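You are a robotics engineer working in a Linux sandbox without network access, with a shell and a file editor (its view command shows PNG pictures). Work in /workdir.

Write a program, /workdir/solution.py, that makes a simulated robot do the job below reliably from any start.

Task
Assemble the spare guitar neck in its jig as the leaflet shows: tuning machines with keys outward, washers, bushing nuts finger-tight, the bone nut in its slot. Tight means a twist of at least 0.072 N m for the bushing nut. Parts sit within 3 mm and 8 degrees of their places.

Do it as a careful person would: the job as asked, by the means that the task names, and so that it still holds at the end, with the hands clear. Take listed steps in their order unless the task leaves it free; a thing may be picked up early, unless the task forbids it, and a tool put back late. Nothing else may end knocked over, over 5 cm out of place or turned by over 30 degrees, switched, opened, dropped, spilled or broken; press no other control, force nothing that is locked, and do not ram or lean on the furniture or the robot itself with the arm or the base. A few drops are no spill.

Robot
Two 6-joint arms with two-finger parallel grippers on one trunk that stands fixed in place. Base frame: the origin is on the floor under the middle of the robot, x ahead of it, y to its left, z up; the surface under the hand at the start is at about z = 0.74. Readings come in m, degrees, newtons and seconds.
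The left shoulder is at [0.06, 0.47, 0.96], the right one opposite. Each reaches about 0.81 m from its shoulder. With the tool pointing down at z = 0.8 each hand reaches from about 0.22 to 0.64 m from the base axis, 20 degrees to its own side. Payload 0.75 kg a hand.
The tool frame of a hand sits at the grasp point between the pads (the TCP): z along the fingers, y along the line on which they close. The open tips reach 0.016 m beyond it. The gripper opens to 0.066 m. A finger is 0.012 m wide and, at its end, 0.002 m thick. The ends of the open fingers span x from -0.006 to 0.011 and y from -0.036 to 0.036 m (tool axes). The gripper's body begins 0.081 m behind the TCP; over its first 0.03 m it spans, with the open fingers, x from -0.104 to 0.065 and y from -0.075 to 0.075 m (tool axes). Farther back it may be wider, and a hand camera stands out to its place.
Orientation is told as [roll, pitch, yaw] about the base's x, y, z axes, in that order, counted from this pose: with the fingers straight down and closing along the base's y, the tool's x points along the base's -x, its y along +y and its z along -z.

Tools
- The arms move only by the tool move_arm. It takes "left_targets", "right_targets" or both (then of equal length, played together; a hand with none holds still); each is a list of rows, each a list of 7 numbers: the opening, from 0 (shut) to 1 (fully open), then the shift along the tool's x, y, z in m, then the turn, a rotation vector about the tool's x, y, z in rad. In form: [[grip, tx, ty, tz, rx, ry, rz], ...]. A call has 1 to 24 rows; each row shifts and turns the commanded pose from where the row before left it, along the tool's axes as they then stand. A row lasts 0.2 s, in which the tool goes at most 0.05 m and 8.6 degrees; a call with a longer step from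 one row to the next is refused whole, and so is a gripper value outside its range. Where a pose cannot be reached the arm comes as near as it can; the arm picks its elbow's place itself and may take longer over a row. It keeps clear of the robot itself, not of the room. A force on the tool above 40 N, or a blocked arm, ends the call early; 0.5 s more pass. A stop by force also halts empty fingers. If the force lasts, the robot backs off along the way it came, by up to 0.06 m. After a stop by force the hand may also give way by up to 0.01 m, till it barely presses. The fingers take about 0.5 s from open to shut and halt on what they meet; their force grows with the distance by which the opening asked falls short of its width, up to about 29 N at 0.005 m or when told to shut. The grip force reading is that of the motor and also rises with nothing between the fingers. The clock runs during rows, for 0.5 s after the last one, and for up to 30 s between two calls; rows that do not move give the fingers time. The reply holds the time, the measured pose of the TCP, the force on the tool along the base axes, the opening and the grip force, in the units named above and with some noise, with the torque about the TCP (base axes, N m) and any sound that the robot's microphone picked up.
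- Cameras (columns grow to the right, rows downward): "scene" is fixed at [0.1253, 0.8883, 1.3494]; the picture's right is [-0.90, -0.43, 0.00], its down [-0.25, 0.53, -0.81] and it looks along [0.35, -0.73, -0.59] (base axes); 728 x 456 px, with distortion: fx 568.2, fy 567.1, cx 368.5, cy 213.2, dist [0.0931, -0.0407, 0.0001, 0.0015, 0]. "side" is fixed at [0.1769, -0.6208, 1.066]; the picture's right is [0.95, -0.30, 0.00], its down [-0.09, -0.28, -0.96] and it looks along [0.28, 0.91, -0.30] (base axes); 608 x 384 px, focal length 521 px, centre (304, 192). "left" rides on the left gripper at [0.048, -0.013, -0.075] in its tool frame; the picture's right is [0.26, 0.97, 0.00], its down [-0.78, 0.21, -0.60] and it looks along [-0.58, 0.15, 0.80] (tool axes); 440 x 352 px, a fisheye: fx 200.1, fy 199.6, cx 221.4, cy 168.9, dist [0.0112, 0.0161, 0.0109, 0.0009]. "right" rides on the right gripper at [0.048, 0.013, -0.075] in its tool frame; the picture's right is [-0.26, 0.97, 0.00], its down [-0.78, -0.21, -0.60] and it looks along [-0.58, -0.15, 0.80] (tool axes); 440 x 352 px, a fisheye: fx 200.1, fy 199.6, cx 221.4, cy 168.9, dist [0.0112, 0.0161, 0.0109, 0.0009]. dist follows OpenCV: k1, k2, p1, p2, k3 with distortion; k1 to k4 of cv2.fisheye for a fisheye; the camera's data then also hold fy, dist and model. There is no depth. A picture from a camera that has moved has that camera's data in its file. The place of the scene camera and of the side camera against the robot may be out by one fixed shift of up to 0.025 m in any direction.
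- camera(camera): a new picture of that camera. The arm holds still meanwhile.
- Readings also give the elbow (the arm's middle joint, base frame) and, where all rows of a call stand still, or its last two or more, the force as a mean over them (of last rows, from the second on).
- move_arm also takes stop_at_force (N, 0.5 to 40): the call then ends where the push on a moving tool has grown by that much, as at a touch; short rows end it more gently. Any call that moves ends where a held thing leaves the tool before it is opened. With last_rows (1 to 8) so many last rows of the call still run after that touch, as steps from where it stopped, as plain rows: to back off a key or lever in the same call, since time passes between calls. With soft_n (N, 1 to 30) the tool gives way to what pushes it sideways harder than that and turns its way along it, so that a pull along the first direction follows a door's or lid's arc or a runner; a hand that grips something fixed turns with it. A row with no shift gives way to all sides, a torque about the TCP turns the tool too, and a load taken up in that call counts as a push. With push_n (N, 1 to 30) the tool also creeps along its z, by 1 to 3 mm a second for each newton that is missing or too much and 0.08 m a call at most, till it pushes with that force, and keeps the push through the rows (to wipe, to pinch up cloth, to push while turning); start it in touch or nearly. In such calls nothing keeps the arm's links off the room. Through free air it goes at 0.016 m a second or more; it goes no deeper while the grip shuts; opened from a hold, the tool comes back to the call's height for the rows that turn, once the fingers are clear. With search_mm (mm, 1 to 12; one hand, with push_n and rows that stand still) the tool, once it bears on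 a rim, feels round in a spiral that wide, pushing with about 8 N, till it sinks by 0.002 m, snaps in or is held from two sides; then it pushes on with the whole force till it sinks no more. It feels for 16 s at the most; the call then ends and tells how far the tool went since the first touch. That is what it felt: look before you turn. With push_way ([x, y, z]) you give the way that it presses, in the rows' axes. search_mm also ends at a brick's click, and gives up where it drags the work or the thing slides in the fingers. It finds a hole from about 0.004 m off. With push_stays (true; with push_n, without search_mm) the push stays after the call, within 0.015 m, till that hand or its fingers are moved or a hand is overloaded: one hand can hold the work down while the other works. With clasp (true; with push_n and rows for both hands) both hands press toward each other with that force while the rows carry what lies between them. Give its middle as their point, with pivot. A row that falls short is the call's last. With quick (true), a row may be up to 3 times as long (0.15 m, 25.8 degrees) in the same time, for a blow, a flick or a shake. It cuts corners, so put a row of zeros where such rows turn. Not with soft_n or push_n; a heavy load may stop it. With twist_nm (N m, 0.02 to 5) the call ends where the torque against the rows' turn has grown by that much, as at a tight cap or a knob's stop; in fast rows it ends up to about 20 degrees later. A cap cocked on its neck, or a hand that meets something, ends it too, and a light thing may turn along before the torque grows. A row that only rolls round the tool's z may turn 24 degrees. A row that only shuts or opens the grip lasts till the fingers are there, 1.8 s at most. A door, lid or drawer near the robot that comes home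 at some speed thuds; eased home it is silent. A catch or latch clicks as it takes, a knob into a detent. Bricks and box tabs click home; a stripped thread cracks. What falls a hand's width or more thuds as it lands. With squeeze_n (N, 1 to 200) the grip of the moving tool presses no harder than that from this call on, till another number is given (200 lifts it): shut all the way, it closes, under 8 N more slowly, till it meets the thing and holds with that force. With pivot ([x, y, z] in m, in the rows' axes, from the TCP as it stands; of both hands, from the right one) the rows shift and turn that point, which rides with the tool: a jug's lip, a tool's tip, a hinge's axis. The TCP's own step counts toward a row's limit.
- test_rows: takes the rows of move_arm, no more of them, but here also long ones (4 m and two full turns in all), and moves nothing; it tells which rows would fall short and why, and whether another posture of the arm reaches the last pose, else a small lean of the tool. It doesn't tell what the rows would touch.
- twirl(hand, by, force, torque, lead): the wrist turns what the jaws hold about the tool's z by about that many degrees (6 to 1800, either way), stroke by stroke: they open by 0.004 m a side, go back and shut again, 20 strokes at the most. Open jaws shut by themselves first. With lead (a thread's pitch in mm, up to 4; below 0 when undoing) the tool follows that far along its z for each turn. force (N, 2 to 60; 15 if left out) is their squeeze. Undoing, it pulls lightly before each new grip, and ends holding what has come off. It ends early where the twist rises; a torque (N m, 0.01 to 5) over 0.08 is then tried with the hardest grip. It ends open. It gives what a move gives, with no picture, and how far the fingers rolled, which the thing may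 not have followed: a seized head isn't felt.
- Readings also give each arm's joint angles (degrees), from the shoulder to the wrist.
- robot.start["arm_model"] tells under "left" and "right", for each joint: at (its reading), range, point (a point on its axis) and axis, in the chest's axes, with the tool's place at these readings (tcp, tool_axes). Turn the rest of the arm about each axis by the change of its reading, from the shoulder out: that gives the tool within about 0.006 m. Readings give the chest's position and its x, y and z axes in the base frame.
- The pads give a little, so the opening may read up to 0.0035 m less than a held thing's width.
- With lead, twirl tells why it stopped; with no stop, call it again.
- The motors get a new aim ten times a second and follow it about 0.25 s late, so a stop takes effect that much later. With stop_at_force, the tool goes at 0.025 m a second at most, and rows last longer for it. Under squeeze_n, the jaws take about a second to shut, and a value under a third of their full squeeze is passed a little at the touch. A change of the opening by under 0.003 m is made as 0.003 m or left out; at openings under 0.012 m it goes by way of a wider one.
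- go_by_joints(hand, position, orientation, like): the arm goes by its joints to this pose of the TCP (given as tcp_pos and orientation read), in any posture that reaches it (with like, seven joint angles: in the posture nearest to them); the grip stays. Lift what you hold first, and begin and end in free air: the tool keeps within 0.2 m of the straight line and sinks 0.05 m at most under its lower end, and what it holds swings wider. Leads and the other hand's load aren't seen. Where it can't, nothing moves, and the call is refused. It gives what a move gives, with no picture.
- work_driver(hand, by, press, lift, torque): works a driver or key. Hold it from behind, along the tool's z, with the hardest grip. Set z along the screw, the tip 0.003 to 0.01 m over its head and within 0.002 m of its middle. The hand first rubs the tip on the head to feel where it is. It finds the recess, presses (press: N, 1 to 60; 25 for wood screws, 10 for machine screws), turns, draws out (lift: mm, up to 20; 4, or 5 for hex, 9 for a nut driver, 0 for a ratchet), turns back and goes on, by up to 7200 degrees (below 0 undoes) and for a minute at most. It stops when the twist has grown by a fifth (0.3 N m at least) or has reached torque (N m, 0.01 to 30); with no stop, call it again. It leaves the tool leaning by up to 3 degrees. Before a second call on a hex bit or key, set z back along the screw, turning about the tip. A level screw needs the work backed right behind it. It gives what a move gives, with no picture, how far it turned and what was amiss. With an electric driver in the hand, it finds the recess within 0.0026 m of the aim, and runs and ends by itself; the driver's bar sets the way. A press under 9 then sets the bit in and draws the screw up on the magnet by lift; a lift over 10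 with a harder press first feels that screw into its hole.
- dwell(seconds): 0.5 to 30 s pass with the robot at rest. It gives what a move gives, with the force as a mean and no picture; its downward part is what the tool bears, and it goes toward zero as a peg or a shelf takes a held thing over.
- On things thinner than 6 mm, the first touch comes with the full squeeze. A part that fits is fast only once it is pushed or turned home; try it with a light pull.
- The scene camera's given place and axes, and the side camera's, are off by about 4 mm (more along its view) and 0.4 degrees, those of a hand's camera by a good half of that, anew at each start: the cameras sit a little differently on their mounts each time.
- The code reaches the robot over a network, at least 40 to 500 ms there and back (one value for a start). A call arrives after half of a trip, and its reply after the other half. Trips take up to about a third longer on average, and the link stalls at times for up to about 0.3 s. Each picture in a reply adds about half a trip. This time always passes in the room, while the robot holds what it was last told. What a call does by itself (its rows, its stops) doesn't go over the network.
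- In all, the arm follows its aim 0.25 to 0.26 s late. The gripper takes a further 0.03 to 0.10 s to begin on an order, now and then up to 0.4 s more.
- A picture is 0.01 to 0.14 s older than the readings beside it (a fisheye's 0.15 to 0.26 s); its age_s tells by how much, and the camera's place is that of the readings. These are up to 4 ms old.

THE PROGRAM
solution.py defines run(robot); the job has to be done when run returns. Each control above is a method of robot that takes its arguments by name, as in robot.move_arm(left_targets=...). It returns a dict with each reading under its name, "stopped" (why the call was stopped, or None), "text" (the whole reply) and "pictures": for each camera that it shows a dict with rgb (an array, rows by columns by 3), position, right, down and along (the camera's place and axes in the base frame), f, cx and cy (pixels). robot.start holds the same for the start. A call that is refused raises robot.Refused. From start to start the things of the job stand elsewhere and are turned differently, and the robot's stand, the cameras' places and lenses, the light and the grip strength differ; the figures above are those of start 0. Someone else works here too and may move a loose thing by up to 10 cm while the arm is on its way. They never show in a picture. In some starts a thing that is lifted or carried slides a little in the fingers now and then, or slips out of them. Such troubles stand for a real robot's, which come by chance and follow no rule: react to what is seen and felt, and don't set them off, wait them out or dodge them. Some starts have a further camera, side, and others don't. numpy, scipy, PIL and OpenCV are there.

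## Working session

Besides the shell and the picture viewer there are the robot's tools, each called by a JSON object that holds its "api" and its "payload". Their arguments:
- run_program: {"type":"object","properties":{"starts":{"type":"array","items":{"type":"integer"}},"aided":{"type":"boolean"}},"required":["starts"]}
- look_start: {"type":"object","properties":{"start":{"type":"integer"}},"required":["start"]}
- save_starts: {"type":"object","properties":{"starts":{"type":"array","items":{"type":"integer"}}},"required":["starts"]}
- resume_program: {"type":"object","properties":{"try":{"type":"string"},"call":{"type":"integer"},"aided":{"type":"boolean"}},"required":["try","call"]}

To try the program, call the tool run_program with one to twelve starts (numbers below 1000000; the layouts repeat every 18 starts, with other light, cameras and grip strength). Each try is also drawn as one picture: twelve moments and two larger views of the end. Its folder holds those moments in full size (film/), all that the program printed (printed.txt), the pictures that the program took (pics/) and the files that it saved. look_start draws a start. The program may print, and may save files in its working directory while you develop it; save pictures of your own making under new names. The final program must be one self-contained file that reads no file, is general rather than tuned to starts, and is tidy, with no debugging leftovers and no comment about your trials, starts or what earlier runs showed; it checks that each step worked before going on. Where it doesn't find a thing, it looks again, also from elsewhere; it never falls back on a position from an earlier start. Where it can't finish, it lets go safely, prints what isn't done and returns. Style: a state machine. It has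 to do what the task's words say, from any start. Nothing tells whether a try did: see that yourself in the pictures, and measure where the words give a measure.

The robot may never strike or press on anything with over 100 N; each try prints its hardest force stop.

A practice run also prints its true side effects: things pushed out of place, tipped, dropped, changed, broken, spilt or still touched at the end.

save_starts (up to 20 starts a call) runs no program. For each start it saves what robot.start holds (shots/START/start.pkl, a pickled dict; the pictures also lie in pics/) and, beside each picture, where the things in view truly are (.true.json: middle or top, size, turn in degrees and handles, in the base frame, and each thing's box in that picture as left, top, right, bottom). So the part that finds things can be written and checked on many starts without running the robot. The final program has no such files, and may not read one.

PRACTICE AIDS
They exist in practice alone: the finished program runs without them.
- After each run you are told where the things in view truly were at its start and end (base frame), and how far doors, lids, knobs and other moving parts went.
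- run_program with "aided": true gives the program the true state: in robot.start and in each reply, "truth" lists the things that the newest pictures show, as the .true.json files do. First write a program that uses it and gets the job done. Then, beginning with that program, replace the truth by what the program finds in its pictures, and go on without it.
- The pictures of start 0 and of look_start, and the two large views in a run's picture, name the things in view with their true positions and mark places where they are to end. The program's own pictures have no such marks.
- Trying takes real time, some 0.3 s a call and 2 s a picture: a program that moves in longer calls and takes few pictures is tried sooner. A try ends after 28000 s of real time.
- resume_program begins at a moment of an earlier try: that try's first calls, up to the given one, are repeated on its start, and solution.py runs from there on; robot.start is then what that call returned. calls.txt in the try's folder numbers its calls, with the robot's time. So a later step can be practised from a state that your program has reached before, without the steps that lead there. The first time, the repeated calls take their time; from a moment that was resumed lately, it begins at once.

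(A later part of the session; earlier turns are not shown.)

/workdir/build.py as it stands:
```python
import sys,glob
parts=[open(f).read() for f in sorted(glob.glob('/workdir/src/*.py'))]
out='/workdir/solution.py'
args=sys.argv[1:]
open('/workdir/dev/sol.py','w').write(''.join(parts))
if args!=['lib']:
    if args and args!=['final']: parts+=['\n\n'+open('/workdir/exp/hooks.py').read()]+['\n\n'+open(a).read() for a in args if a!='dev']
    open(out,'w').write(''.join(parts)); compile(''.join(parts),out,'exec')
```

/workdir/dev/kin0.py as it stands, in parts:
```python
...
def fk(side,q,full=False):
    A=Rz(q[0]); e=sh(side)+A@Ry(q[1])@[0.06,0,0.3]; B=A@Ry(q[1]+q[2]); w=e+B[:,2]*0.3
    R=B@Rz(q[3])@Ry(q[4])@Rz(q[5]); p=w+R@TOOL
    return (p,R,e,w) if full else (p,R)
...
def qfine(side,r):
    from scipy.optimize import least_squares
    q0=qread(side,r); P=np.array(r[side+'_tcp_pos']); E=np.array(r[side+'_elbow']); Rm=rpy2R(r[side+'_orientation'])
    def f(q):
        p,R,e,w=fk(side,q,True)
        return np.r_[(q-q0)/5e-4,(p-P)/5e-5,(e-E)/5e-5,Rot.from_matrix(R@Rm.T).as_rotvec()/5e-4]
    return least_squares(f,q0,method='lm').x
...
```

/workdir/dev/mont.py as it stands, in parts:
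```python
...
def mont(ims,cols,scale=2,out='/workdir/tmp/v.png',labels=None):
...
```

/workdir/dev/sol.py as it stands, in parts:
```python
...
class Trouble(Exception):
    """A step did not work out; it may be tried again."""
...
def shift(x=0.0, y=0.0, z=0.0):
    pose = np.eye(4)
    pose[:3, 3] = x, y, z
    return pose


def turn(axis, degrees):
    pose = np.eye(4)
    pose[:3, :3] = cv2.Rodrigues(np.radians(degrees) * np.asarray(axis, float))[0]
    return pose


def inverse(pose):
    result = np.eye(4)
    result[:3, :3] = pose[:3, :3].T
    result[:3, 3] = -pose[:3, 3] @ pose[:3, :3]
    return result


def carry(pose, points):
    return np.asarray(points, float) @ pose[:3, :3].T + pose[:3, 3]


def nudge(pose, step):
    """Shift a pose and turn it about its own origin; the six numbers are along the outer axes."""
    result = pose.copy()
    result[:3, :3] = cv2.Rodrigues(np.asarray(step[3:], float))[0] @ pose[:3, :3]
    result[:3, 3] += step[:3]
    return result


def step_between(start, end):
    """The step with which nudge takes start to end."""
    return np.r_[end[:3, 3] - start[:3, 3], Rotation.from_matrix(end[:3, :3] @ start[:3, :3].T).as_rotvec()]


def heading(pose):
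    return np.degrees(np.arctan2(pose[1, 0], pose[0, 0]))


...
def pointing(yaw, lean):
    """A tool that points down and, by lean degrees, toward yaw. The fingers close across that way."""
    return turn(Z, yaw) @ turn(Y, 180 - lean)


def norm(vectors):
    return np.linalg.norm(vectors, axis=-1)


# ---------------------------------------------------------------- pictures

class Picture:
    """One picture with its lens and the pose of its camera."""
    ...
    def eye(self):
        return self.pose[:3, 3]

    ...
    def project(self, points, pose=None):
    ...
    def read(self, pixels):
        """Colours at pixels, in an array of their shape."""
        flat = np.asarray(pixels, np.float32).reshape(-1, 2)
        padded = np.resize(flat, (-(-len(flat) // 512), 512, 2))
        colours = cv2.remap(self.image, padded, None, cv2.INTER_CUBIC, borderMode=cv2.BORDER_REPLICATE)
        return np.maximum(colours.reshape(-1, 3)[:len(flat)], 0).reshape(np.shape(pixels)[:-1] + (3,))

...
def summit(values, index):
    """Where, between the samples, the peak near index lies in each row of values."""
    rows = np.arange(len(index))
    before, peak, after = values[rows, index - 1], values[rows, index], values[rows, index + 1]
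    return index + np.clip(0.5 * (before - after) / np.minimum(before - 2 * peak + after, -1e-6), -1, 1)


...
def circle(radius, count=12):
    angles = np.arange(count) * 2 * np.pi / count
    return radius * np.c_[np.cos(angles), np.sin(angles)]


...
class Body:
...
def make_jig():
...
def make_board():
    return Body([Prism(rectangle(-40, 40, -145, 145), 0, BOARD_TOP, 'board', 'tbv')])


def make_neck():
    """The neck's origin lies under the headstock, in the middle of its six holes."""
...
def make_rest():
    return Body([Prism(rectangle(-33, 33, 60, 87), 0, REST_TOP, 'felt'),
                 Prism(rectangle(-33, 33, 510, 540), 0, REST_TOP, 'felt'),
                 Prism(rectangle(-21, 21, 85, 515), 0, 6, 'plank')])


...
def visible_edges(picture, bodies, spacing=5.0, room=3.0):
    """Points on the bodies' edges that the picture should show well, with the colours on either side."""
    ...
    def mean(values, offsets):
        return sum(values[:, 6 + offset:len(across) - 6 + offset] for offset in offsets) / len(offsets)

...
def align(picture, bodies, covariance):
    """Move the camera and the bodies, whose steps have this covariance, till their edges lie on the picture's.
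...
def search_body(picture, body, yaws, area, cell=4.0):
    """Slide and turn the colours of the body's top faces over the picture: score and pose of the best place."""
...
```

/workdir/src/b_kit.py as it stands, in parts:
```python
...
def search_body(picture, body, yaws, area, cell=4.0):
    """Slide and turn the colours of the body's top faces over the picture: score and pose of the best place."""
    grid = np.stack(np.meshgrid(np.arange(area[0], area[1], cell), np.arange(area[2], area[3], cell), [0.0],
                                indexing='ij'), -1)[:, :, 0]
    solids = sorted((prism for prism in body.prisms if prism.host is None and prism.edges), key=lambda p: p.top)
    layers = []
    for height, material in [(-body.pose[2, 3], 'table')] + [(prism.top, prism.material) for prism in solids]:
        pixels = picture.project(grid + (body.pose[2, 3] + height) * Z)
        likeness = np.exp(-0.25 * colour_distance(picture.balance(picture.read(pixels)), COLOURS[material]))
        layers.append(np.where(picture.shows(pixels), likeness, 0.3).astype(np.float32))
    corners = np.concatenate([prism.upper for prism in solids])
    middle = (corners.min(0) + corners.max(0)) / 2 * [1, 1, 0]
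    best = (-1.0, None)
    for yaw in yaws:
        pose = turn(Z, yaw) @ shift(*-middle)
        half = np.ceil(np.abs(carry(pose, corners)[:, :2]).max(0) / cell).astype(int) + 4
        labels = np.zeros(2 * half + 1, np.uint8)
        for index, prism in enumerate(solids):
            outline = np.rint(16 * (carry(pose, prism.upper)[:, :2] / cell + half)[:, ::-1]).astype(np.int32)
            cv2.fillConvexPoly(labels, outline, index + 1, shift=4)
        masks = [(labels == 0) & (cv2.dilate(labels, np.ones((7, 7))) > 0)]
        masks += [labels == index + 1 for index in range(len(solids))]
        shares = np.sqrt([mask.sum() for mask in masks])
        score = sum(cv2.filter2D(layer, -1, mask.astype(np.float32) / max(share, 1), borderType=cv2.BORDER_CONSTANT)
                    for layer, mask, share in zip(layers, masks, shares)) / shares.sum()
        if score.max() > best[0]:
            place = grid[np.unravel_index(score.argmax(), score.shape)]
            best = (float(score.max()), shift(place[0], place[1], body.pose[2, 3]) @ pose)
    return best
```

View /workdir/tmp/v.png

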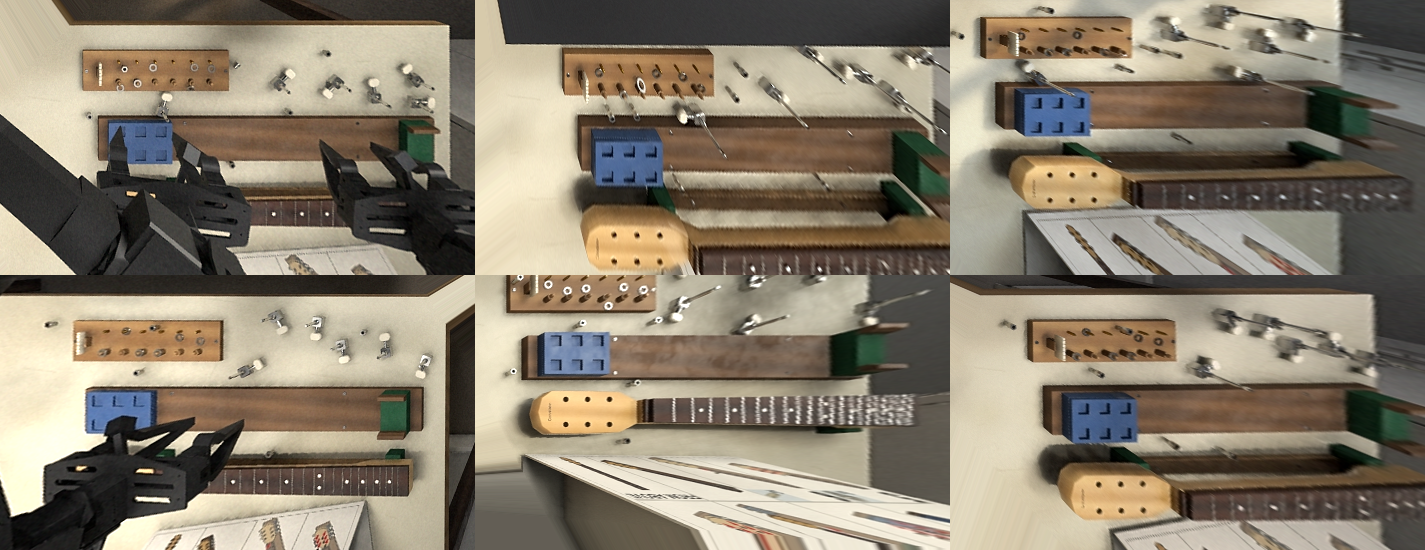

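```bash
cd /workdir; cat > src/c_hand.py <<'E'


# ---------------------------------------------------------------- the arms' and hands' build

SIDES = {'left': -1, 'right': 1}
UPPER_ARM, FOREARM, HAND_LENGTH = np.array([60.0, 0.0, 300.0]), 300.0, 199.5
JOINT_RANGE = np.radians([(-170, 170), (-100, 66), (20, 170), (-170, 170), (15, 120), (-168, 168)])
FULL_OPENING = 66.0
TIP_Z, TIP_X = 15.8, (-1.5, 8.3)
TIP = np.array([np.mean(TIP_X), 0.0, TIP_Z])
DOWN = pointing(0, 0)


def shoulder(side):
    return np.array([60.0, -470.0 * SIDES[side], 960.0])


def links(side, joints):
    """Poses of the six links in the base frame, each with its origin on its joint's axis."""
    angles = np.degrees(joints)
    frames = [shift(*shoulder(side)) @ turn(Z, angles[0])]
    for offset, axis, angle in zip((0 * Z, UPPER_ARM, FOREARM * Z, 0 * Z, 0 * Z), (Y, Y, Z, Y, Z), angles[1:]):
        frames.append(frames[-1] @ shift(*offset) @ turn(axis, angle))
    return frames


def forward(side, joints):
    return links(side, joints)[-1] @ shift(z=HAND_LENGTH)


def backward(side, pose):
    """Joint angles for a tool pose in the base frame, with the arm stretched out where it is too far."""
    wrist = pose[:3, 3] - HAND_LENGTH * pose[:3, 2] - shoulder(side)
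    upper, crook = norm(UPPER_ARM), np.arctan2(UPPER_ARM[0], UPPER_ARM[2])
    bend = np.arccos(np.clip((wrist @ wrist - upper ** 2 - FOREARM ** 2) / (2 * upper * FOREARM), -1, 1))
    swing = np.arctan2(wrist[1], wrist[0])
    lift = np.arctan2(norm(wrist[:2]), wrist[2]) - np.arctan2(FOREARM * np.sin(bend), upper + FOREARM * np.cos(bend))
    rest = (turn(Z, np.degrees(swing)) @ turn(Y, np.degrees(lift + bend)))[:3, :3].T @ pose[:3, :3]
    return np.array([swing, lift - crook, bend + crook, np.arctan2(rest[1, 2], rest[0, 2]),
                     np.arccos(np.clip(rest[2, 2], -1, 1)), np.arctan2(rest[2, 1], -rest[2, 0])])


def weight_torques(side, joints):
    """What the arm's own weight puts on each joint, in N m."""
    frames = links(side, joints)
    masses = [(1, 0.8, 0.65 * UPPER_ARM), (2, 0.75, 0.55 * FOREARM * Z), (5, 0.9, np.array([-10.0, 0, 80]))]
    torques = np.zeros(6)
    for link, mass, centre in masses:
        place = carry(frames[link], centre)
        for joint in range(1, link + 1):
            lever, axis = place - frames[joint][:3, 3], frames[joint][:3, 2 if joint in (3, 5) else 1]
            torques[joint] += 9.81e-3 * mass * (lever[0] * axis[1] - lever[1] * axis[0])
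    return torques


def finger_point(sign, opening, depth, front, outer):
    """A point on one of a finger's four long edges, depth behind its tip, in tool axes."""
    depth = np.asarray(depth, float)
    x = TIP_X[1] + 0.197 * depth if front else TIP_X[0] - 0.36 * depth
    y = opening / 2 + (2 + 0.44 * depth if outer else 0.1 * depth)
    return np.stack([x, sign * y, TIP_Z - depth], -1)


def finger_outline(opening):
    """Points and directions along the fingers' outline as the hand's own camera sees it."""
    points, ways = [], []
    share = np.linspace(0.12, 0.88, 12)[:, None]
    for sign in (-1, 1):
        for start, end in ((finger_point(sign, opening, 0, True, False), finger_point(sign, opening, 0, False, False)),
                           finger_point(sign, opening, (0, 45), False, False),
                           finger_point(sign, opening, (0, 22), True, True)):
            points.append(start + (end - start) * share)
            ways.append(np.tile((end - start) / norm(end - start), (len(share), 1)))
    return np.concatenate(points), np.concatenate(ways)


def hide_fingers(picture, tool, opening):
    """Mark the part of a hand's picture that its own fingers cover."""
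    covered = np.zeros(picture.clear.shape, np.uint8)
    for sign in (-1, 1):
        wedge = np.concatenate([finger_point(sign, opening, np.linspace(0, 100, 12), front, outer)
                                for front in (True, False) for outer in (True, False)])
        knuckle = [(x, sign * (opening / 2 + y), z) for x, z in ((24, -30), (30, -38), (30, -90)) for y in (4, 18, 34)]
        for points in (wedge[wedge[:, 2] > -35], wedge[wedge[:, 2] < -25], knuckle):
            pixels = np.rint(picture.project(carry(tool, points))).astype(np.int32)
            cv2.fillConvexPoly(covered, cv2.convexHull(pixels), 1)
    picture.clear &= cv2.dilate(covered, np.ones((5, 5))) == 0


def hand_points(side, opening):
    """Points on the outside of the hand, in tool axes, and the room that each needs."""
    depths = np.r_[0:16:2, 16:100:5]
    points = [finger_point(sign, opening, depths, front, outer) * share
              + finger_point(sign, opening, depths, not front, outer) * (1 - share)
              for sign in (-1, 1) for outer in (True, False) for front, share in ((True, 1), (True, 0.5), (False, 1))]
    lens = 13 * SIDES[side]
    for x, y, z in (((20, 30), (-opening / 2 - 32, opening / 2 + 32), (-60, -30)), ((-25, 25), (-75, 75), (-125, -81)),
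                    ((-104, -55), (-24, 24), (-125, -81)), ((33, 65), (lens - 17, lens + 17), (-105, -70))):
        ticks = [np.linspace(low, high, int((high - low) / 9) + 2) for low, high in (x, y, z)]
        box = np.stack(np.meshgrid(*ticks), -1).reshape(-1, 3)
        points.append(box[((box == box.min(0)) | (box == box.max(0))).any(1)])
    points = np.concatenate(points)
    return points, np.clip((TIP_Z - points[:, 2]) / 12, 0, 6)


# ---------------------------------------------------------------- where the hands truly are

class Calibration:
    """Kalman filter for the errors of both arms and for the poses of the things that are tracked.

    Each arm has offsets and sag at its joints, a shifted base, a shifted camera and a small local error, which
    fades as the arm goes away from where it last took a picture.
    """

    OFFSET, SAG, BASE, MOUNT, LOCAL = (slice(6 * index, 6 * index + 6) for index in range(5))
    SPREAD = np.r_[np.radians([0.4, 0.7, 0.7, 1.2, 2.5, 3.5]), np.radians([1e-3, 0.05, 0.1, 0.5, 0.5, 0.5]),
                   6, 3, 3, np.radians([0.3, 0.3, 0.3]), 2.5, 2.5, 2.5, np.radians([0.25, 0.25, 0.25]),
                   0.35, 0.35, 0.35, np.radians([0.09, 0.09, 0.09])]

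    def __init__(self, start, bodies):
        self.bodies, self.base = bodies, shift(z=-740)
        self.errors = {side: np.zeros(30) for side in SIDES}
        self.rows = {'left': slice(0, 30), 'right': slice(30, 60)}
        self.last_look = {side: np.zeros(6) for side in SIDES}
        self.mounts = {side: inverse(read_pose(start, side)) @ Picture(start['pictures'][side]).pose for side in SIDES}
        self.covariance = np.diag(np.r_[self.SPREAD, self.SPREAD, np.zeros(6 * len(bodies))] ** 2)

    def set_origin(self, origin):
        """Make a roughly known pose the origin of the world."""
        self.base = inverse(origin) @ self.base
        for axis, spread in ((0, 30), (1, 30), (2, 5), (5, np.radians(5))):
            common = np.zeros(len(self.covariance))
            for side in SIDES:
                step = spread * np.eye(6)[axis]
                common[self.rows[side]][self.BASE] = step + np.r_[np.cross(step[3:], self._root(side)[:3, 3]), 0, 0, 0]
            self.covariance += np.outer(common, common)

    def loosen(self, body, spread):
        """Forget what was learnt of a body's pose; it is now known to this spread in mm and degrees."""
        rows = 60 + 6 * self.bodies.index(body) + np.arange(6)
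        self.covariance[rows], self.covariance[:, rows] = 0, 0
        self.covariance[rows, rows] = np.r_[spread[:3], np.radians(spread[3:])] ** 2

    def _root(self, side):
        return self.base @ shift(*shoulder(side))

    def _stand(self, side, errors):
        return nudge(self._root(side), errors[self.BASE]) @ shift(*-shoulder(side))

    def _fading(self, side, joints):
        return np.exp(-norm(joints - self.last_look[side]) / 0.6)

    def tool(self, side, joints, errors=None, torques=None):
        """True pose of the tool when the joints read thus."""
        errors = self.errors[side] if errors is None else errors
        torques = weight_torques(side, joints) if torques is None else torques
        true_joints = joints + errors[self.OFFSET] + errors[self.SAG] * torques
        return nudge(self._stand(side, errors) @ forward(side, true_joints),
                     errors[self.LOCAL] * self._fading(side, joints))

    def joints(self, side, pose, exact=True):
        """What the joints read when the tool truly has this pose."""
        errors = self.errors[side]
        to_base = inverse(self._stand(side, errors))
        joints = backward(side, to_base @ pose) - errors[self.OFFSET]
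        if exact:
            sag = errors[self.SAG] * weight_torques(side, joints)
            local = errors[self.LOCAL] * self._fading(side, joints - sag)
            joints = backward(side, to_base @ nudge(pose, -local)) - errors[self.OFFSET] - sag
        return joints

    def mount(self, side, errors=None):
        return nudge(self.mounts[side], (self.errors[side] if errors is None else errors)[self.MOUNT])

    def camera(self, side, joints, errors=None, torques=None):
        return self.tool(side, joints, errors, torques) @ self.mount(side, errors)

    def _camera_jacobian(self, side, joints):
        torques = weight_torques(side, joints)
        now = self.camera(side, joints, None, torques)
        jacobian = np.zeros((6, len(self.covariance)))
        for index, step in enumerate(np.diag(1e-3 * self.SPREAD)):
            moved = self.camera(side, joints, self.errors[side] + step, torques)
            jacobian[:, self.rows[side].start + index] = step_between(now, moved) / step[index]
        return jacobian

    def _correct(self, change):
        for side in SIDES:
            self.errors[side] = self.errors[side] + change[self.rows[side]]

    def _sharpen(self, jacobian, information):
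        across = self.covariance @ jacobian.T
        gain = np.linalg.solve(np.eye(len(jacobian)) + information @ jacobian @ across, information)
        self.covariance = self.covariance - across @ gain @ across.T
        self.covariance = (self.covariance + self.covariance.T) / 2

    def _arrive(self, side, joints, strain):
        """Let the local error fade on the way to a new picture; strain widens it for a loaded arm."""
        rows = np.arange(len(self.covariance))[self.rows[side]][self.LOCAL]
        fading = 0.0 if strain > 1 else 0.97 * self._fading(side, joints)
        self.errors[side][self.LOCAL] *= fading
        self.covariance[rows] *= fading
        self.covariance[:, rows] *= fading
        self.covariance[rows, rows] += (1 - fading ** 2) * (strain * self.SPREAD[self.LOCAL]) ** 2
        self.last_look[side] = joints

    def absorb_points(self, side, joints, picture, points, pixels, spread):
        """Learn from points of the world that are seen at these pixels."""
        self._arrive(side, joints, 1)
        camera = self._camera_jacobian(side, joints)
        picture.pose = self.camera(side, joints)
        slopes = np.concatenate([picture.gradient(points, axis) for axis in np.eye(2)])
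        levers = np.tile(points - picture.eye, (2, 1))
        jacobian = -np.c_[slopes, np.cross(levers, slopes)] @ camera
        self._sharpen(jacobian, np.eye(len(jacobian)) / spread ** 2)
        self._correct(self.covariance @ jacobian.T @ (pixels - picture.project(points)).T.ravel() / spread ** 2)
        picture.pose = self.camera(side, joints)

    def absorb_edges(self, side, joints, picture, bodies, strain=1.0):
        """Learn from the edges of these bodies in a hand's picture. Returns how many fit and were due, by body."""
        self._arrive(side, joints, strain)
        identity = np.eye(len(self.covariance))
        jacobian = np.concatenate([self._camera_jacobian(side, joints)]
                                  + [identity[60 + 6 * self.bodies.index(body):][:6] for body in bodies])
        covariance = jacobian @ self.covariance @ jacobian.T + 1e-12 * np.eye(len(jacobian))
        picture.pose, starts = self.camera(side, joints), [body.pose for body in bodies]
        steps, information, fits = align(picture, bodies, covariance)
        fitting, due = np.sum(fits, 0)
        if fitting < max(25, 0.35 * due):
            for body, start in zip(bodies, starts):
                body.pose = start
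            picture.pose = self.camera(side, joints)
            return {}
        gain = self.covariance @ jacobian.T @ np.linalg.inv(covariance)
        self._correct(gain @ steps)
        for _ in range(2):
            self._correct(gain[:, :6] @ step_between(self.camera(side, joints), picture.pose))
        self._sharpen(jacobian, information / 4)
        return dict(zip(bodies, fits))

    def absorb_fingers(self, side, views):
        """Learn how the camera sits against the fingers from pictures of them: (picture, opening) pairs."""
        mount, prior = self.mount(side), np.diag(self.SPREAD[self.MOUNT] ** -2.0)
        steps = np.zeros(6)
        for reach in (12, 8, 5, 3, 2, 2):
            pose, rows, found = nudge(mount, steps), [], []
            for picture, opening in views:
                points, ways = finger_outline(opening)
                pixels = picture.project(points, pose)
                along = picture.project(points + 0.1 * ways, pose) - pixels
                normals = along[:, ::-1] * [-1, 1] / norm(along)[:, None]
                across = np.arange(-reach - 1, reach + 1.01, 0.25)
                light = picture.read(pixels[:, None] + across[:, None] * normals[:, None]).mean(2)
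                slope = np.abs(light[:, 6:] - light[:, :-6]) * (np.minimum(light[:, 6:], light[:, :-6]) < 110)
                best = slope[:, 1:-1].argmax(1) + 1
                sharp = slope.max(1) > 45
                gradient = picture.gradient(points, normals, pose)
                rows.append(-np.c_[gradient, np.cross(points - pose[:3, 3], gradient)][sharp])
                found.append((across[3] + 0.25 * summit(slope, best))[sharp])
            rows, found, change = np.concatenate(rows), np.concatenate(found), np.zeros(6)
            for scale in np.geomspace(reach, reach / 5, 6):
                weights = 1 / (1 + ((found - rows @ change) / scale) ** 2) ** 2 / scale ** 2
                information = rows.T @ (rows * weights[:, None])
                change = np.linalg.solve(information + prior, rows.T @ (weights * found) - prior @ steps)
            steps = steps + change
        if (np.abs(found - rows @ change) < 0.5).sum() < 40 * len(views):
            return False
        jacobian = np.eye(len(self.covariance))[self.rows[side]][self.MOUNT]
        across = self.covariance @ jacobian.T
        self._correct(across @ np.linalg.solve(jacobian @ across, steps))
        self._sharpen(jacobian, information / 4)
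        return True


def read_pose(reply, side):
    pose = shift(*1000 * np.array(reply[side + '_tcp_pos']))
    pose[:3, :3] = Rotation.from_euler('xyz', reply[side + '_orientation'], degrees=True).as_matrix() @ DOWN[:3, :3]
    return pose
E
python3 build.py lib; cat > tmp/t2.py <<'E'
import sys,time,pickle; sys.path.insert(0,'/workdir/dev')
from sol import *; import cam0; from mont import mont
import kin0,kfit
np.set_printoptions(precision=2,suppress=True,linewidth=200)
q=np.array([.3,.5,.8,.2,1.2,.4]); T=forward('left',q); print(backward('left',T),T[:3,3]-1000*kin0.fk('left',q)[0],weight_torques('left',q),kfit.levers('left',q))
ims=[]
for s in list(range(19))+[23,29,36,41,1013]:
    st=cam0.start(s); t=time.time()
    jig,board,neck,rest=make_jig(),make_board(),make_neck(),make_rest(); neck.pose=shift(z=22)
    cal=Calibration(st,[jig,board,neck,rest]); P={};Q={}; out=[]
    for side in('right','left'):
        p=P[side]=Picture(st['pictures'][side]); q=Q[side]=backward(side,read_pose(st,side))
        ok=cal.absorb_fingers(side,[(p,st[side+'_gripper_width']*1000)])
        p.pose=cal.camera(side,q); hide_fingers(p,cal.tool(side,q),66)
        out+=[side[0],int(ok),cal.errors[side][18:21].round(1)]
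        if side=='right':
            sc,T=search_body(p,jig,np.arange(-180,180,4),(100,900,-500,700)); sc,T=search_body(p,jig,heading(T)+np.arange(-3,3.1,1),(100,900,-500,700))
        else: sc,T=search_body(p,jig,np.arange(-14,14.1,1),(-150,150,50,450))
        pts=np.array([[x,y,15.] for x in(-40,40) for y in(-60,200,500)]); px=p.project(carry(T,pts))
        if side=='right': cal.set_origin(T)
        cal.absorb_points(side,q,p,pts,px,5.)
        f=cal.absorb_edges(side,q,p,[jig]); out+=['%.2f'%sc,list(map(int,f.get(jig,(0,0))))]
        if s in(0,12): 
            im=p.image.astype(np.uint8)[...,::-1].copy(); im[~p.clear]=im[~p.clear]//2+np.array([0,0,80],np.uint8)
            for u in visible_edges(p,[jig])[2]: cv2.circle(im,tuple(np.rint(u).astype(int)),1,(0,255,0),-1)
            ims.append(im)
    p=P['right']
    sb,Tb=search_body(p,board,np.arange(-10,10.1,2),(-300,300,-300,400)); sn,Tn=search_body(P['left'],neck,np.arange(-10,10.1,1),(-300,300,-300,600))
    print(s,'%.1fs'%(time.time()-t),*out,*['| %.2f %5.1f %5.1f %4.1f'%(sc,*(T[:2,3]-d),heading(T)) for sc,T,d in((sb,Tb,[-134.1,35]),(sn,Tn,[115.9,0]))])
mont(ims,4,1)
E
python3 tmp/t2.py
```

```text
[0.3 0.5 0.8 0.2 1.2 0.4] [-0.1  -0.07  0.16] [ 0.    8.39  4.21 -0.09  0.48  0.04] [ 0.    8.39  4.21 -0.09  0.48  0.04]
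0 2.6s r 1 [-1.1 -1.7  3.2] 0.44 [33, 71] l 0 [0. 0. 0.] 0.27 [0, 0] | 0.42 138.1 205.0  4.0 | 0.49 -98.2 -16.6 10.0
1 2.6s r 1 [ 2.7  0.3 -1.6] 0.43 [0, 0] l 0 [0. 0. 0.] 0.25 [0, 0] | 0.49 130.1 205.0  0.0 | 0.54 -155.1 -175.7  4.0
2 2.6s r 1 [-2.7 -1.5 -0.1] 0.45 [0, 0] l 1 [-0.9  0.7  1.6] 0.34 [0, 0] | 0.54 118.1 205.0 -10.0 | 0.40 -128.3  11.9 -2.0
3 2.6s r 1 [ 0.4  2.  -3.6] 0.44 [34, 71] l 0 [0. 0. 0.] 0.29 [0, 0] | 0.45 122.1 205.0 -8.0 | 0.51 -140.8  12.7 -5.0
4 2.6s r 1 [-1.   0.   0.8] 0.42 [0, 0] l 1 [ 2.2 -1.9 -0.9] 0.21 [0, 0] | 0.44 110.1 205.0 -8.0 | 0.34 -157.0  13.1 -6.0
5 2.6s r 1 [-2.6  0.4  2.8] 0.48 [44, 85] l 0 [0. 0. 0.] 0.33 [34, 59] | 0.56   2.1  -3.0  0.0 | 0.59 -242.2   7.4 10.0
6 2.7s r 1 [-0.5 -0.   3.2] 0.42 [0, 0] l 0 [0. 0. 0.] 0.19 [0, 0] | 0.46 114.1 205.0 -10.0 | 0.33 -53.6  15.4 -10.0
7 2.7s r 1 [-3.1 -0.5 -1.4] 0.44 [0, 0] l 1 [ 1.7 -2.3 -0.9] 0.32 [56, 105] | 0.62 138.1 169.0  0.0 | 0.43 -98.6  13.5  7.0
8 2.6s r 1 [ 3.  -0.7 -1.3] 0.49 [37, 75] l 0 [0. 0. 0.] 0.31 [0, 0] | 0.62   2.1   1.0  0.0 | 0.55 -229.6 111.4 -10.0
9 2.6s r 1 [ 0.6 -0.2 -4.1] 0.44 [0, 0] l 1 [ 1.3 -0.8 -0.2] 0.31 [0, 0] | 0.61 134.1 177.0 -2.0 | 0.48 -127.5  11.9  2.0
10 2.7s r 1 [ 2.1  2.3 -1.5] 0.42 [0, 0] l 1 [-2.1 -0.5  0.4] 0.25 [0, 0] | 0.50 114.1 201.0 -10.0 | 0.43 -39.5  15.9  2.0
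11 2.5s r 1 [-0.6  0.9 -3.8] 0.44 [0, 0] l 1 [-3.4  0.7  4.4] 0.26 [0, 0] | 0.53 114.1 201.0 -10.0 | 0.43 -191.5  19.9  2.0
12 2.6s r 1 [-1.5 -0.8 -0.5] 0.44 [35, 70] l 1 [-4.5 -0.4  1.7] 0.27 [0, 0] | 0.44 134.1 205.0  2.0 | 0.49 -285.2 -26.5 -7.0
13 2.5s r 1 [-2.7 -0.5 -1.8] 0.46 [41, 74] l 0 [0. 0. 0.] 0.31 [52, 74] | 0.64   2.1   1.0  0.0 | 0.50 -131.5 155.9  2.0
14 2.6s r 1 [ 1.4  0.4 -3. ] 0.41 [0, 0] l 0 [0. 0. 0.] 0.25 [0, 0] | 0.57 134.1 173.0  6.0 | 0.49 -12.5   8.1 -3.0
15 2.6s r 1 [ 0.1 -1.6 -2.4] 0.43 [0, 0] l 0 [0. 0. 0.] 0.26 [0, 0] | 0.46 258.1 -175.0 -10.0 | 0.43  18.4  15.4 -10.0
16 2.5s r 1 [-1.3  0.2 -3.1] 0.48 [35, 77] l 0 [0. 0. 0.] 0.33 [0, 0] | 0.63   2.1   1.0  0.0 | 0.53 -238.2  83.4 10.0
17 2.4s r 1 [ 1.9 -0.5 -4. ] 0.42 [0, 0] l 1 [-1.   0.3 -2.1] 0.29 [0, 0] | 0.41 118.1  85.0 10.0 | 0.50 -219.0 -87.3  5.0
18 2.5s r 1 [ 0.8  2.6 -3.9] 0.42 [0, 0] l 0 [0. 0. 0.] 0.23 [0, 0] | 0.59 126.1 201.0  8.0 | 0.36 -42.2  15.4 10.0
23 2.5s r 1 [ 3.4 -2.9 -2.4] 0.52 [36, 73] l 1 [ 3.4  1.3 -2.8] 0.34 [91, 110] | 0.63   2.1   1.0  0.0 | 0.51 -118.8 157.1  6.0
29 2.6s r 1 [-1.7 -0.6 -0.1] 0.43 [0, 0] l 0 [0. 0. 0.] 0.22 [0, 0] | 0.45 126.1 201.0 10.0 | 0.41 -146.2 347.4 10.0
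36 2.8s r 1 [ 1.9  1.9 -4.9] 0.42 [0, 0] l 1 [-0.7  3.1  0.6] 0.29 [0, 0] | 0.60 138.1 173.0 -6.0 | 0.41 -122.5 314.1  8.0
41 2.7s r 1 [ 1.2 -0.7  1.1] 0.51 [34, 73] l 0 [0. 0. 0.] 0.34 [48, 65] | 0.61   2.1   5.0  0.0 | 0.56 -242.2  15.4 10.0
1013 2.9s r 1 [-1.6  1.3 -0.2] 0.50 [43, 90] l 1 [ 1.3 -1.1  0.1] 0.36 [102, 120] | 0.57   2.1  -3.0  0.0 | 0.51 -16.3 -64.1 -2.0
```

View /workdir/tmp/v.png

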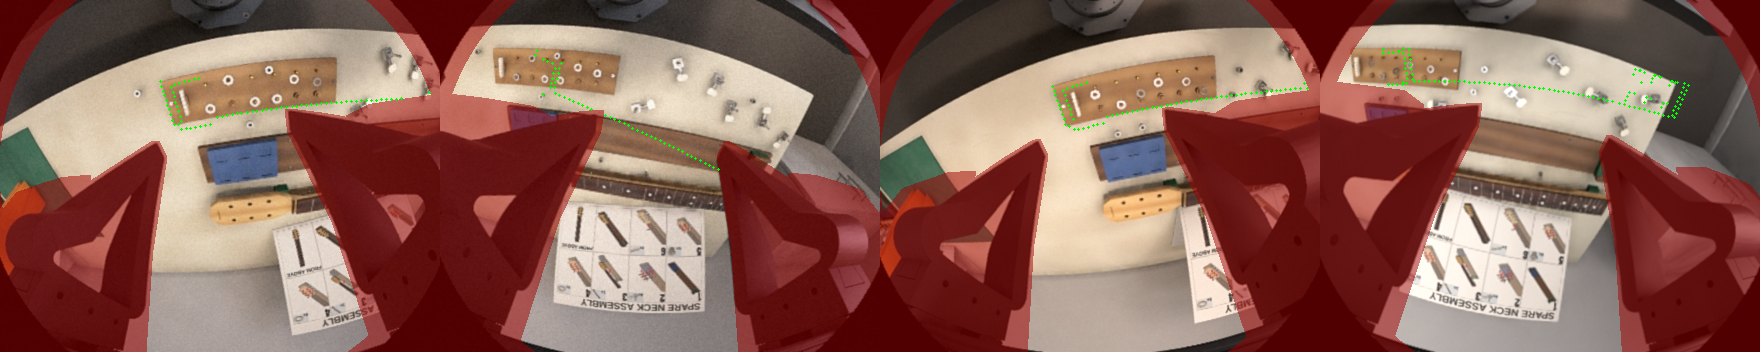

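```bash
cd /workdir; python3 - <<'E'
s=open('src/b_kit.py').read()
old=s[s.index("        score = sum(cv2.filter2D"):s.index("        if score.max() > best[0]:")]
new='''        score = 1.0
        for layer, mask, share in zip(layers, masks, shares):
            mean = cv2.filter2D(layer, -1, mask.astype(np.float32) / max(share ** 2, 1), borderType=cv2.BORDER_CONSTANT)
            score = score * (mean + 0.02) ** (share / shares.sum())
'''
s=s.replace(old,new); open('src/b_kit.py','w').write(s)
s=open('src/c_hand.py').read()
s=s.replace("for x, z in ((24, -30), (30, -38), (30, -90)) for y in (4, 18, 34)]","for x, z in ((20, -32), (24, -40), (24, -90)) for y in (4, 18, 30)]")
open('src/c_hand.py','w').write(s)
E
cat > src/d_arm.py <<'E'


# ---------------------------------------------------------------- moving an arm

SAFE_HEIGHT = 80.0
LONGEST_REACH = 597.0
ROW_SHIFT, ROW_TURN = 42.0, np.radians(7.8)


class Friction:
    """How far each joint comes to rest from its command, by its load and the way it last went; learnt as it goes."""

    def __init__(self):
        self.terms = np.radians([(0, 0, -0.28, 0), (0, 0.14, -0.28, -0.058), (0, 0.14, -0.3, -0.058),
                                 (0, 0.7, -0.2, 0), (0, 0.7, -0.22, 0), (0, 0.7, -0.35, 0)])
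        spreads = np.radians([(0.1, 0, 0.1, 0)] + [(0.2, 0.02, 0.15, 0.015)] * 2 + [(0.1, 0.3, 0.1, 0.1)] * 3)
        self.covariance = np.array([np.diag(spread ** 2) for spread in spreads])

    @staticmethod
    def _features(torques, ways):
        return np.c_[np.ones(6), torques, ways, ways * np.abs(torques)]

    def lag(self, torques, ways):
        return (self.terms * self._features(torques, ways)).sum(1)

    def learn(self, torques, ways, lag, moved):
        surprise = np.clip(lag - self.lag(torques, ways), -0.006, 0.006)
        for joint, features in enumerate(self._features(torques, ways)):
            if moved[joint]:
                covariance = self.covariance[joint] + np.diag(np.radians([0.02, 0, 0.01, 0]) ** 2)
                gain = covariance @ features / (features @ covariance @ features + np.radians(0.08) ** 2)
                self.terms[joint] += gain * surprise[joint]
                self.covariance[joint] = covariance - np.outer(gain, features @ covariance)


class Arm:
    """One arm, moved by the true pose of its tool in the world."""

    SLACK = np.radians([0.02, 0.02, 0.04, 0.12, 0.1, 0.2])
    RAMP = np.radians([0.3, 0.3, 0.5, 0.6, 0.6, 1.0])

    def __init__(self, robot, side, calibration):
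        self.robot, self.side, self.calibration = robot, side, calibration
        self.friction, self.ways = Friction(), np.zeros(6)
        self.command, self.grip = read_pose(robot.start, side), 1.0
        self.load_depth, self.calls = 0.0, 0
        self._note(robot.start)

    def _note(self, reply):
        self.reply = reply
        self.joints = backward(self.side, read_pose(reply, self.side))
        self.opening = 1000 * reply[self.side + '_gripper_width']
        self.grip_force = reply[self.side + '_gripper_force']

    @property
    def pose(self):
        return self.calibration.tool(self.side, self.joints)

    def reaches(self, pose, margin=0.0):
        joints = self.calibration.joints(self.side, pose, exact=False)
        return bool((joints > JOINT_RANGE[:, 0] + margin).all() and (joints < JOINT_RANGE[:, 1] - margin).all()
                    and self.stretch(pose) <= LONGEST_REACH)

    def stretch(self, pose):
        """Distance from the shoulder to the wrist."""
        return norm(pose[:3, 3] - HAND_LENGTH * pose[:3, 2] - self.calibration.shoulder(self.side))

    def bearing(self, point):
        """Direction from the shoulder to a point, seen from above."""
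        way = np.asarray(point)[:2] - self.calibration.shoulder(self.side)[:2]
        return np.degrees(np.arctan2(way[1], way[0]))

    def within_reach(self, pose):
        """The pose, drawn toward the shoulder as far as the arm's length asks."""
        excess = max(self.stretch(pose) - LONGEST_REACH, 0.0)
        way = pose[:3, 3] - HAND_LENGTH * pose[:3, 2] - self.calibration.shoulder(self.side)
        return shift(*-1.05 * excess * way[:2] / norm(way[:2])) @ pose

    def rows_to(self, commands, opening=None):
        """Rows that take the command through these joint angles, split where a step is too long."""
        self.grip = self.grip if opening is None else opening / FULL_OPENING
        rows = []
        for joints in commands:
            start, goal = backward(self.side, self.command), forward(self.side, joints)
            step = step_between(self.command, goal)
            count = int(max(norm(step[:3]) / ROW_SHIFT, norm(step[3:]) / ROW_TURN)) + 1
            for index in range(1, count + 1):
                pose = goal if index == count else forward(self.side, start + (joints - start) * index / count)
                step = step_between(np.eye(4), inverse(self.command) @ pose)
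                rows.append([self.grip, *map(float, step[:3] / 1000), *map(float, step[3:])])
                self.command = pose
        return rows

    def still(self, count):
        return [[self.grip, 0.0, 0.0, 0.0, 0.0, 0.0, 0.0]] * count

    def send(self, rows, **options):
        for first in range(0, len(rows), 24):
            self.calls += 1
            self._note(self.robot.move_arm(**{self.side + '_targets': rows[first:first + 24]}, **options))
            if self.reply['stopped']:
                self.anchor(read_pose(self.reply, self.side))
                raise Trouble(f'the {self.side} arm was stopped: {self.reply["stopped"]}')

    def anchor(self, command):
        """Give the robot the command in absolute terms, so that both sides agree on it."""
        angles = Rotation.from_matrix(command[:3, :3] @ DOWN[:3, :3].T).as_euler('xyz', degrees=True)
        self._note(self.robot.go_by_joints(hand=self.side, position=[float(value) for value in command[:3, 3] / 1000],
                                           orientation=[float(angle) for angle in angles]))
        self.command, self.calls = command, 0

    def commands_for(self, path):
        """Commands under which the joints, with their sag and friction, read as on this path."""
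        torques = weight_torques(self.side, self.joints)
        rest = self.joints - backward(self.side, self.command) - self.friction.lag(torques, self.ways)
        held, commands = self.joints.copy(), []
        for joints in path:
            change = joints - held
            moving = (np.abs(change) > self.SLACK) | (change * self.ways > 0) & (rest == 0)
            self.ways = np.where(moving, np.sign(change), self.ways)
            held, rest = np.where(moving, joints, held), np.where(moving, 0.0, rest)
            commands.append(held - self.friction.lag(weight_torques(self.side, held), self.ways) - rest)
        return commands

    def follow(self, path, opening=None, free=True, pause=1):
        """Take the joints along a path. A move through free air teaches the friction."""
        before = self.joints
        self.send(self.rows_to(self.commands_for(path), opening) + self.still(pause))
        if free:
            self.friction.learn(weight_torques(self.side, self.joints), self.ways,
                                self.joints - backward(self.side, self.command),
                                (self.joints - before) * self.ways > 3 * self.SLACK)

    def line(self, start, end, pace=30.0):
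        """Joint angles along a straight line between two poses, pace mm apart at the most."""
        step = step_between(start, end)
        count = int(max(norm(step[:3]) / pace, norm(step[3:]) / np.radians(pace / 4.5))) + 1
        return [self.calibration.joints(self.side, self.within_reach(nudge(start, step * index / count)))
                for index in range(1, count + 1)]

    def eased(self, path):
        """The path with a slow end, which makes the joints come to rest alike each time."""
        change = path[-1] - (path[-2] if len(path) > 1 else self.joints)
        ramp = np.clip(change, -self.RAMP, self.RAMP)
        return path[:-1] + [path[-1] - ramp * share for share in (1, 2 / 3, 1 / 3, 0)]

    def slide(self, pose, opening=None, pace=30.0, free=True):
        self.follow(self.eased(self.line(self.pose, pose, pace)), opening, free)

    def settle(self, pose, tolerance=0.5, tries=4):
        """Correct the pose by the readings till the fingertips are within tolerance, seen from above."""
        for _ in range(tries):
            miss = carry(pose, TIP) - carry(self.pose, TIP)
            if norm(miss * [1, 1, 0.6]) < tolerance:
                break
            self.slide(pose)

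    def aloft(self, pose):
        """The pose, raised till the hand and its load pass over everything on the table."""
        lowest = carry(pose, hand_points(self.side, self.opening)[0])[:, 2].min()
        lowest = min(lowest, carry(pose, TIP)[2] - self.load_depth)
        return self.within_reach(shift(z=max(SAFE_HEIGHT - lowest, 0.0)) @ pose)

    def travel(self, pose, opening=None, pace=36.0):
        """Go up, across at a safe height and down to a pose."""
        if self.calls > 12 and norm(self.aloft(self.pose)[:3, 3] - self.pose[:3, 3]) < 1:
            self.anchor(self.command)
        start, end = self.aloft(self.pose), self.aloft(pose)
        path = self.line(self.pose, start, pace) if start[2, 3] > self.pose[2, 3] + 1 else []
        first, last = (self.calibration.joints(self.side, each) for each in (start, end))
        count = int(max(norm(end[:3, 3] - start[:3, 3]) / pace, np.abs(last - first).max() / np.radians(pace / 5))) + 1
        for index in range(1, count + 1):
            between = self.calibration.tool(self.side, first + (last - first) * index / count)
            path.append(self.calibration.joints(self.side, self.aloft(between)))
        if end[2, 3] > pose[2, 3] + 1:
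            path += self.line(end, pose, pace * 0.6)
        self.follow(self.eased(path), opening)

    def set_opening(self, opening, **options):
        self.grip = opening / FULL_OPENING
        self.send(self.still(3), **options)

    def picture(self):
        picture = Picture(self.robot.camera(camera=self.side)['pictures'][self.side])
        picture.pose = self.calibration.camera(self.side, self.joints)
        hide_fingers(picture, self.pose, self.opening)
        return picture
E
python3 - <<'E'
s=open('/workdir/src/c_hand.py').read()
s=s.replace('''    def _root(self, side):''','''    def shoulder(self, side):
        return self._root(side)[:3, 3] + self.errors[side][self.BASE][:3]

    def _root(self, side):''')
open('/workdir/src/c_hand.py','w').write(s)
E
cat > exp/hooks.py <<'E'
# ---- development hooks (not part of the final program)
import pickle, traceback
LOG=[]; TAG=['']
np.set_printoptions(precision=2,suppress=True,linewidth=200)
def _slim(r): return {k:v for k,v in r.items() if k not in('text','pictures','arm_model')}
class Spy:
    def __init__(s,robot): s._r=robot; s.start=robot.start; s.Refused=robot.Refused; s.n=0; s.clock=0; s.truth=robot.start.get('truth'); LOG.append(dict(kind='start',reply={k:v for k,v in robot.start.items() if k!='text'}))
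    def __getattr__(s,name):
        f=getattr(s._r,name)
        def call(**kw):
            r=f(**kw); s.n+=1; s.clock=r.get('clock',s.clock); s.truth=r.get('truth') or s.truth
            e=dict(kind=name,n=s.n,args=kw,reply=_slim(r),tag=TAG[0],clock=s.clock)
            if name=='camera': e['data']=r['pictures'][kw['camera']]
            elif r.get('stopped') or set(kw)&{'push_n','search_mm','twist_nm'} or name not in('move_arm','go_by_joints') or 'sound' in r.get('text',''): e['text']=r.get('text')
            LOG.append(e); return r
        return call
_pic=Arm.picture
def _picture(self):
    p=_pic(self); LOG[-1].update(side=self.side,joints=self.joints,opening=self.opening,live=p); return p
Arm.picture=_picture
_send=Arm.send
def _send2(self,rows,**kw):
    try: _send(self,rows,**kw)
    finally: LOG[-1].update(side=self.side,command=self.command,joints=self.joints,ways=self.ways.copy(),pose=self.pose)
Arm.send=_send2
def save_log():
    for e in LOG:
        if 'live' in e:
            p=e.pop('live'); e['pose']=p.pose; e['clear']=np.packbits(p.clear)
    pickle.dump(LOG,open('log.pkl','wb'))
def note(**kw): LOG.append(dict(kind='note',tag=TAG[0],**kw))
_real_run=globals().get('run')
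def run(robot):
    try: (globals().get('experiment') or _real_run)(Spy(robot))
    except BaseException: traceback.print_exc(); print(traceback.format_exc())
    finally: save_log()
E
cat > exp/e1.py <<'E'
def boot(robot):
    jig,board,neck,rest=make_jig(),make_board(),make_neck(),make_rest(); neck.pose=shift(115.9,0,22); board.pose=shift(-134.1,35); rest.pose=shift(115.9,0,0)
    bodies=[jig,board,neck,rest]; cal=Calibration(robot.start,bodies)
    arms={s:Arm(robot,s,cal) for s in SIDES}
    p=Picture(robot.start['pictures']['scene']); p.pose=cal.base@p.pose
    sc,T=search_body(p,jig,np.arange(-180,180,4),(100,900,-500,700)); sc,T=search_body(p,jig,heading(T)+np.arange(-3,3.1,.5),(100,900,-500,700))
    print('jig',round(sc,2),T[:2,3],heading(T)); cal.set_origin(T)
    cal.loosen(board,[3,3,.01,.01,.01,.3]); cal.loosen(neck,[3,3,.01,.01,.01,.3])
    for s,a in arms.items(): a.anchor(a.command)
    return cal,arms,bodies
def look(a,bodies,strain=1):
    p=a.picture(); before=p.pose; f=a.calibration.absorb_edges(a.side,a.joints,p,bodies,strain)
    d=step_between(before,p.pose); p.report='%s %s %s'%(d[:3],np.degrees(d[3:]),[tuple(map(int,v)) for v in f.values()]); return p
def park(a):
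    a.travel(a.calibration.base@shift(300,-380*SIDES[a.side],960)@pointing(20*SIDES[a.side],0))
def first_look(a,bodies,y):
    cal=a.calibration; jig=bodies[0]
    a.travel(a.within_reach(shift(-10,y,200)@pointing(0,0))); TAG[0]='first'
    p=a.picture(); a.set_opening(20); p2=a.picture(); o2=a.opening; a.set_opening(66)
    print('fingers',cal.absorb_fingers(a.side,[(p,a.opening),(p2,o2)]),cal.errors[a.side][18:21],np.degrees(cal.errors[a.side][21:24]))
    p.pose=cal.camera(a.side,a.joints)
    sc,T=search_body(p,jig,np.arange(-10,10.1,1),(-150,150,-200,700))
    pts=np.array([[x,yy,15.] for x in(-40,40) for yy in(-60,y+150)]); cal.absorb_points(a.side,a.joints,p,pts,p.project(carry(T,pts)),4.)
    f=cal.absorb_edges(a.side,a.joints,p,bodies); print('first',a.side,round(sc,2),T[:2,3],round(heading(T),1),[tuple(map(int,v)) for v in f.values()])
def view(a,x,y,yaw,lean,h=200):
    T=pointing(yaw,lean); m=a.calibration.mount(a.side); c=(T@m)[:3,3]
    return a.within_reach(shift(*(np.array([x,y,h])-c))@T)
def survey(cal,arms,bodies,verbose=True):
    L,R=arms['left'],arms['right']; pics=[]
    park(L); first_look(R,bodies,0); TAG[0]='survey'
    for x,y,yaw,lean in [(-160,-10,0,-10),(-160,-200,25,-5),(-20,-200,30,10),(-10,-90,60,10),(-110,-60,90,0)]:
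        R.travel(view(R,x,y,yaw,lean)); p=look(R,bodies); pics.append(p)
        if verbose: print('R',p.report)
    park(R); first_look(L,bodies,110); TAG[0]='survey'
    for x,y,yaw,lean in [(-150,130,-20,-5),(-160,310,0,-12),(-160,500,10,-12),(-10,480,0,0),(-10,320,-20,5),(-20,170,-35,15),(-110,190,-90,0)]:
        L.travel(view(L,x,y,yaw,lean)); p=look(L,bodies); pics.append(p)
        if verbose: print('L',p.report)
    return pics
E
cat > exp/e1b.py <<'E'
def experiment(robot):
    cal,arms,bodies=boot(robot); survey(cal,arms,bodies)
    print([b.pose[:3,3] for b in bodies],[round(heading(b.pose),2) for b in bodies],robot.clock)
    L=arms['left']; rng=np.random.default_rng(1); TAG[0]='motion'
    for k in range(8):
        x,y=[(23,40),(-23,40),(-130,100),(-150,300)][k%4]
        T=shift(x,y,110)@pointing(L.bearing([x,y])*(k%2),32 if x>-30 else 0); T=L.within_reach(T); out=[]
        def e(T): d=carry(L.pose,TIP)-carry(T,TIP); out.append('%5.2f %5.2f %5.2f'%tuple(d))
        L.travel(T); e(T)
        T=L.within_reach(shift(*rng.normal(0,1.5,2),-30)@T); L.slide(T,pace=12); e(T)
        for i in range(3): L.slide(T); e(T)
        T=shift(z=-3)@T; L.slide(T); e(T)
        print(' | '.join(out))
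    print(np.degrees(L.friction.terms),robot.clock)
E
python3 build.py exp/e1.py exp/e1b.py
```

```text
(no output)
```

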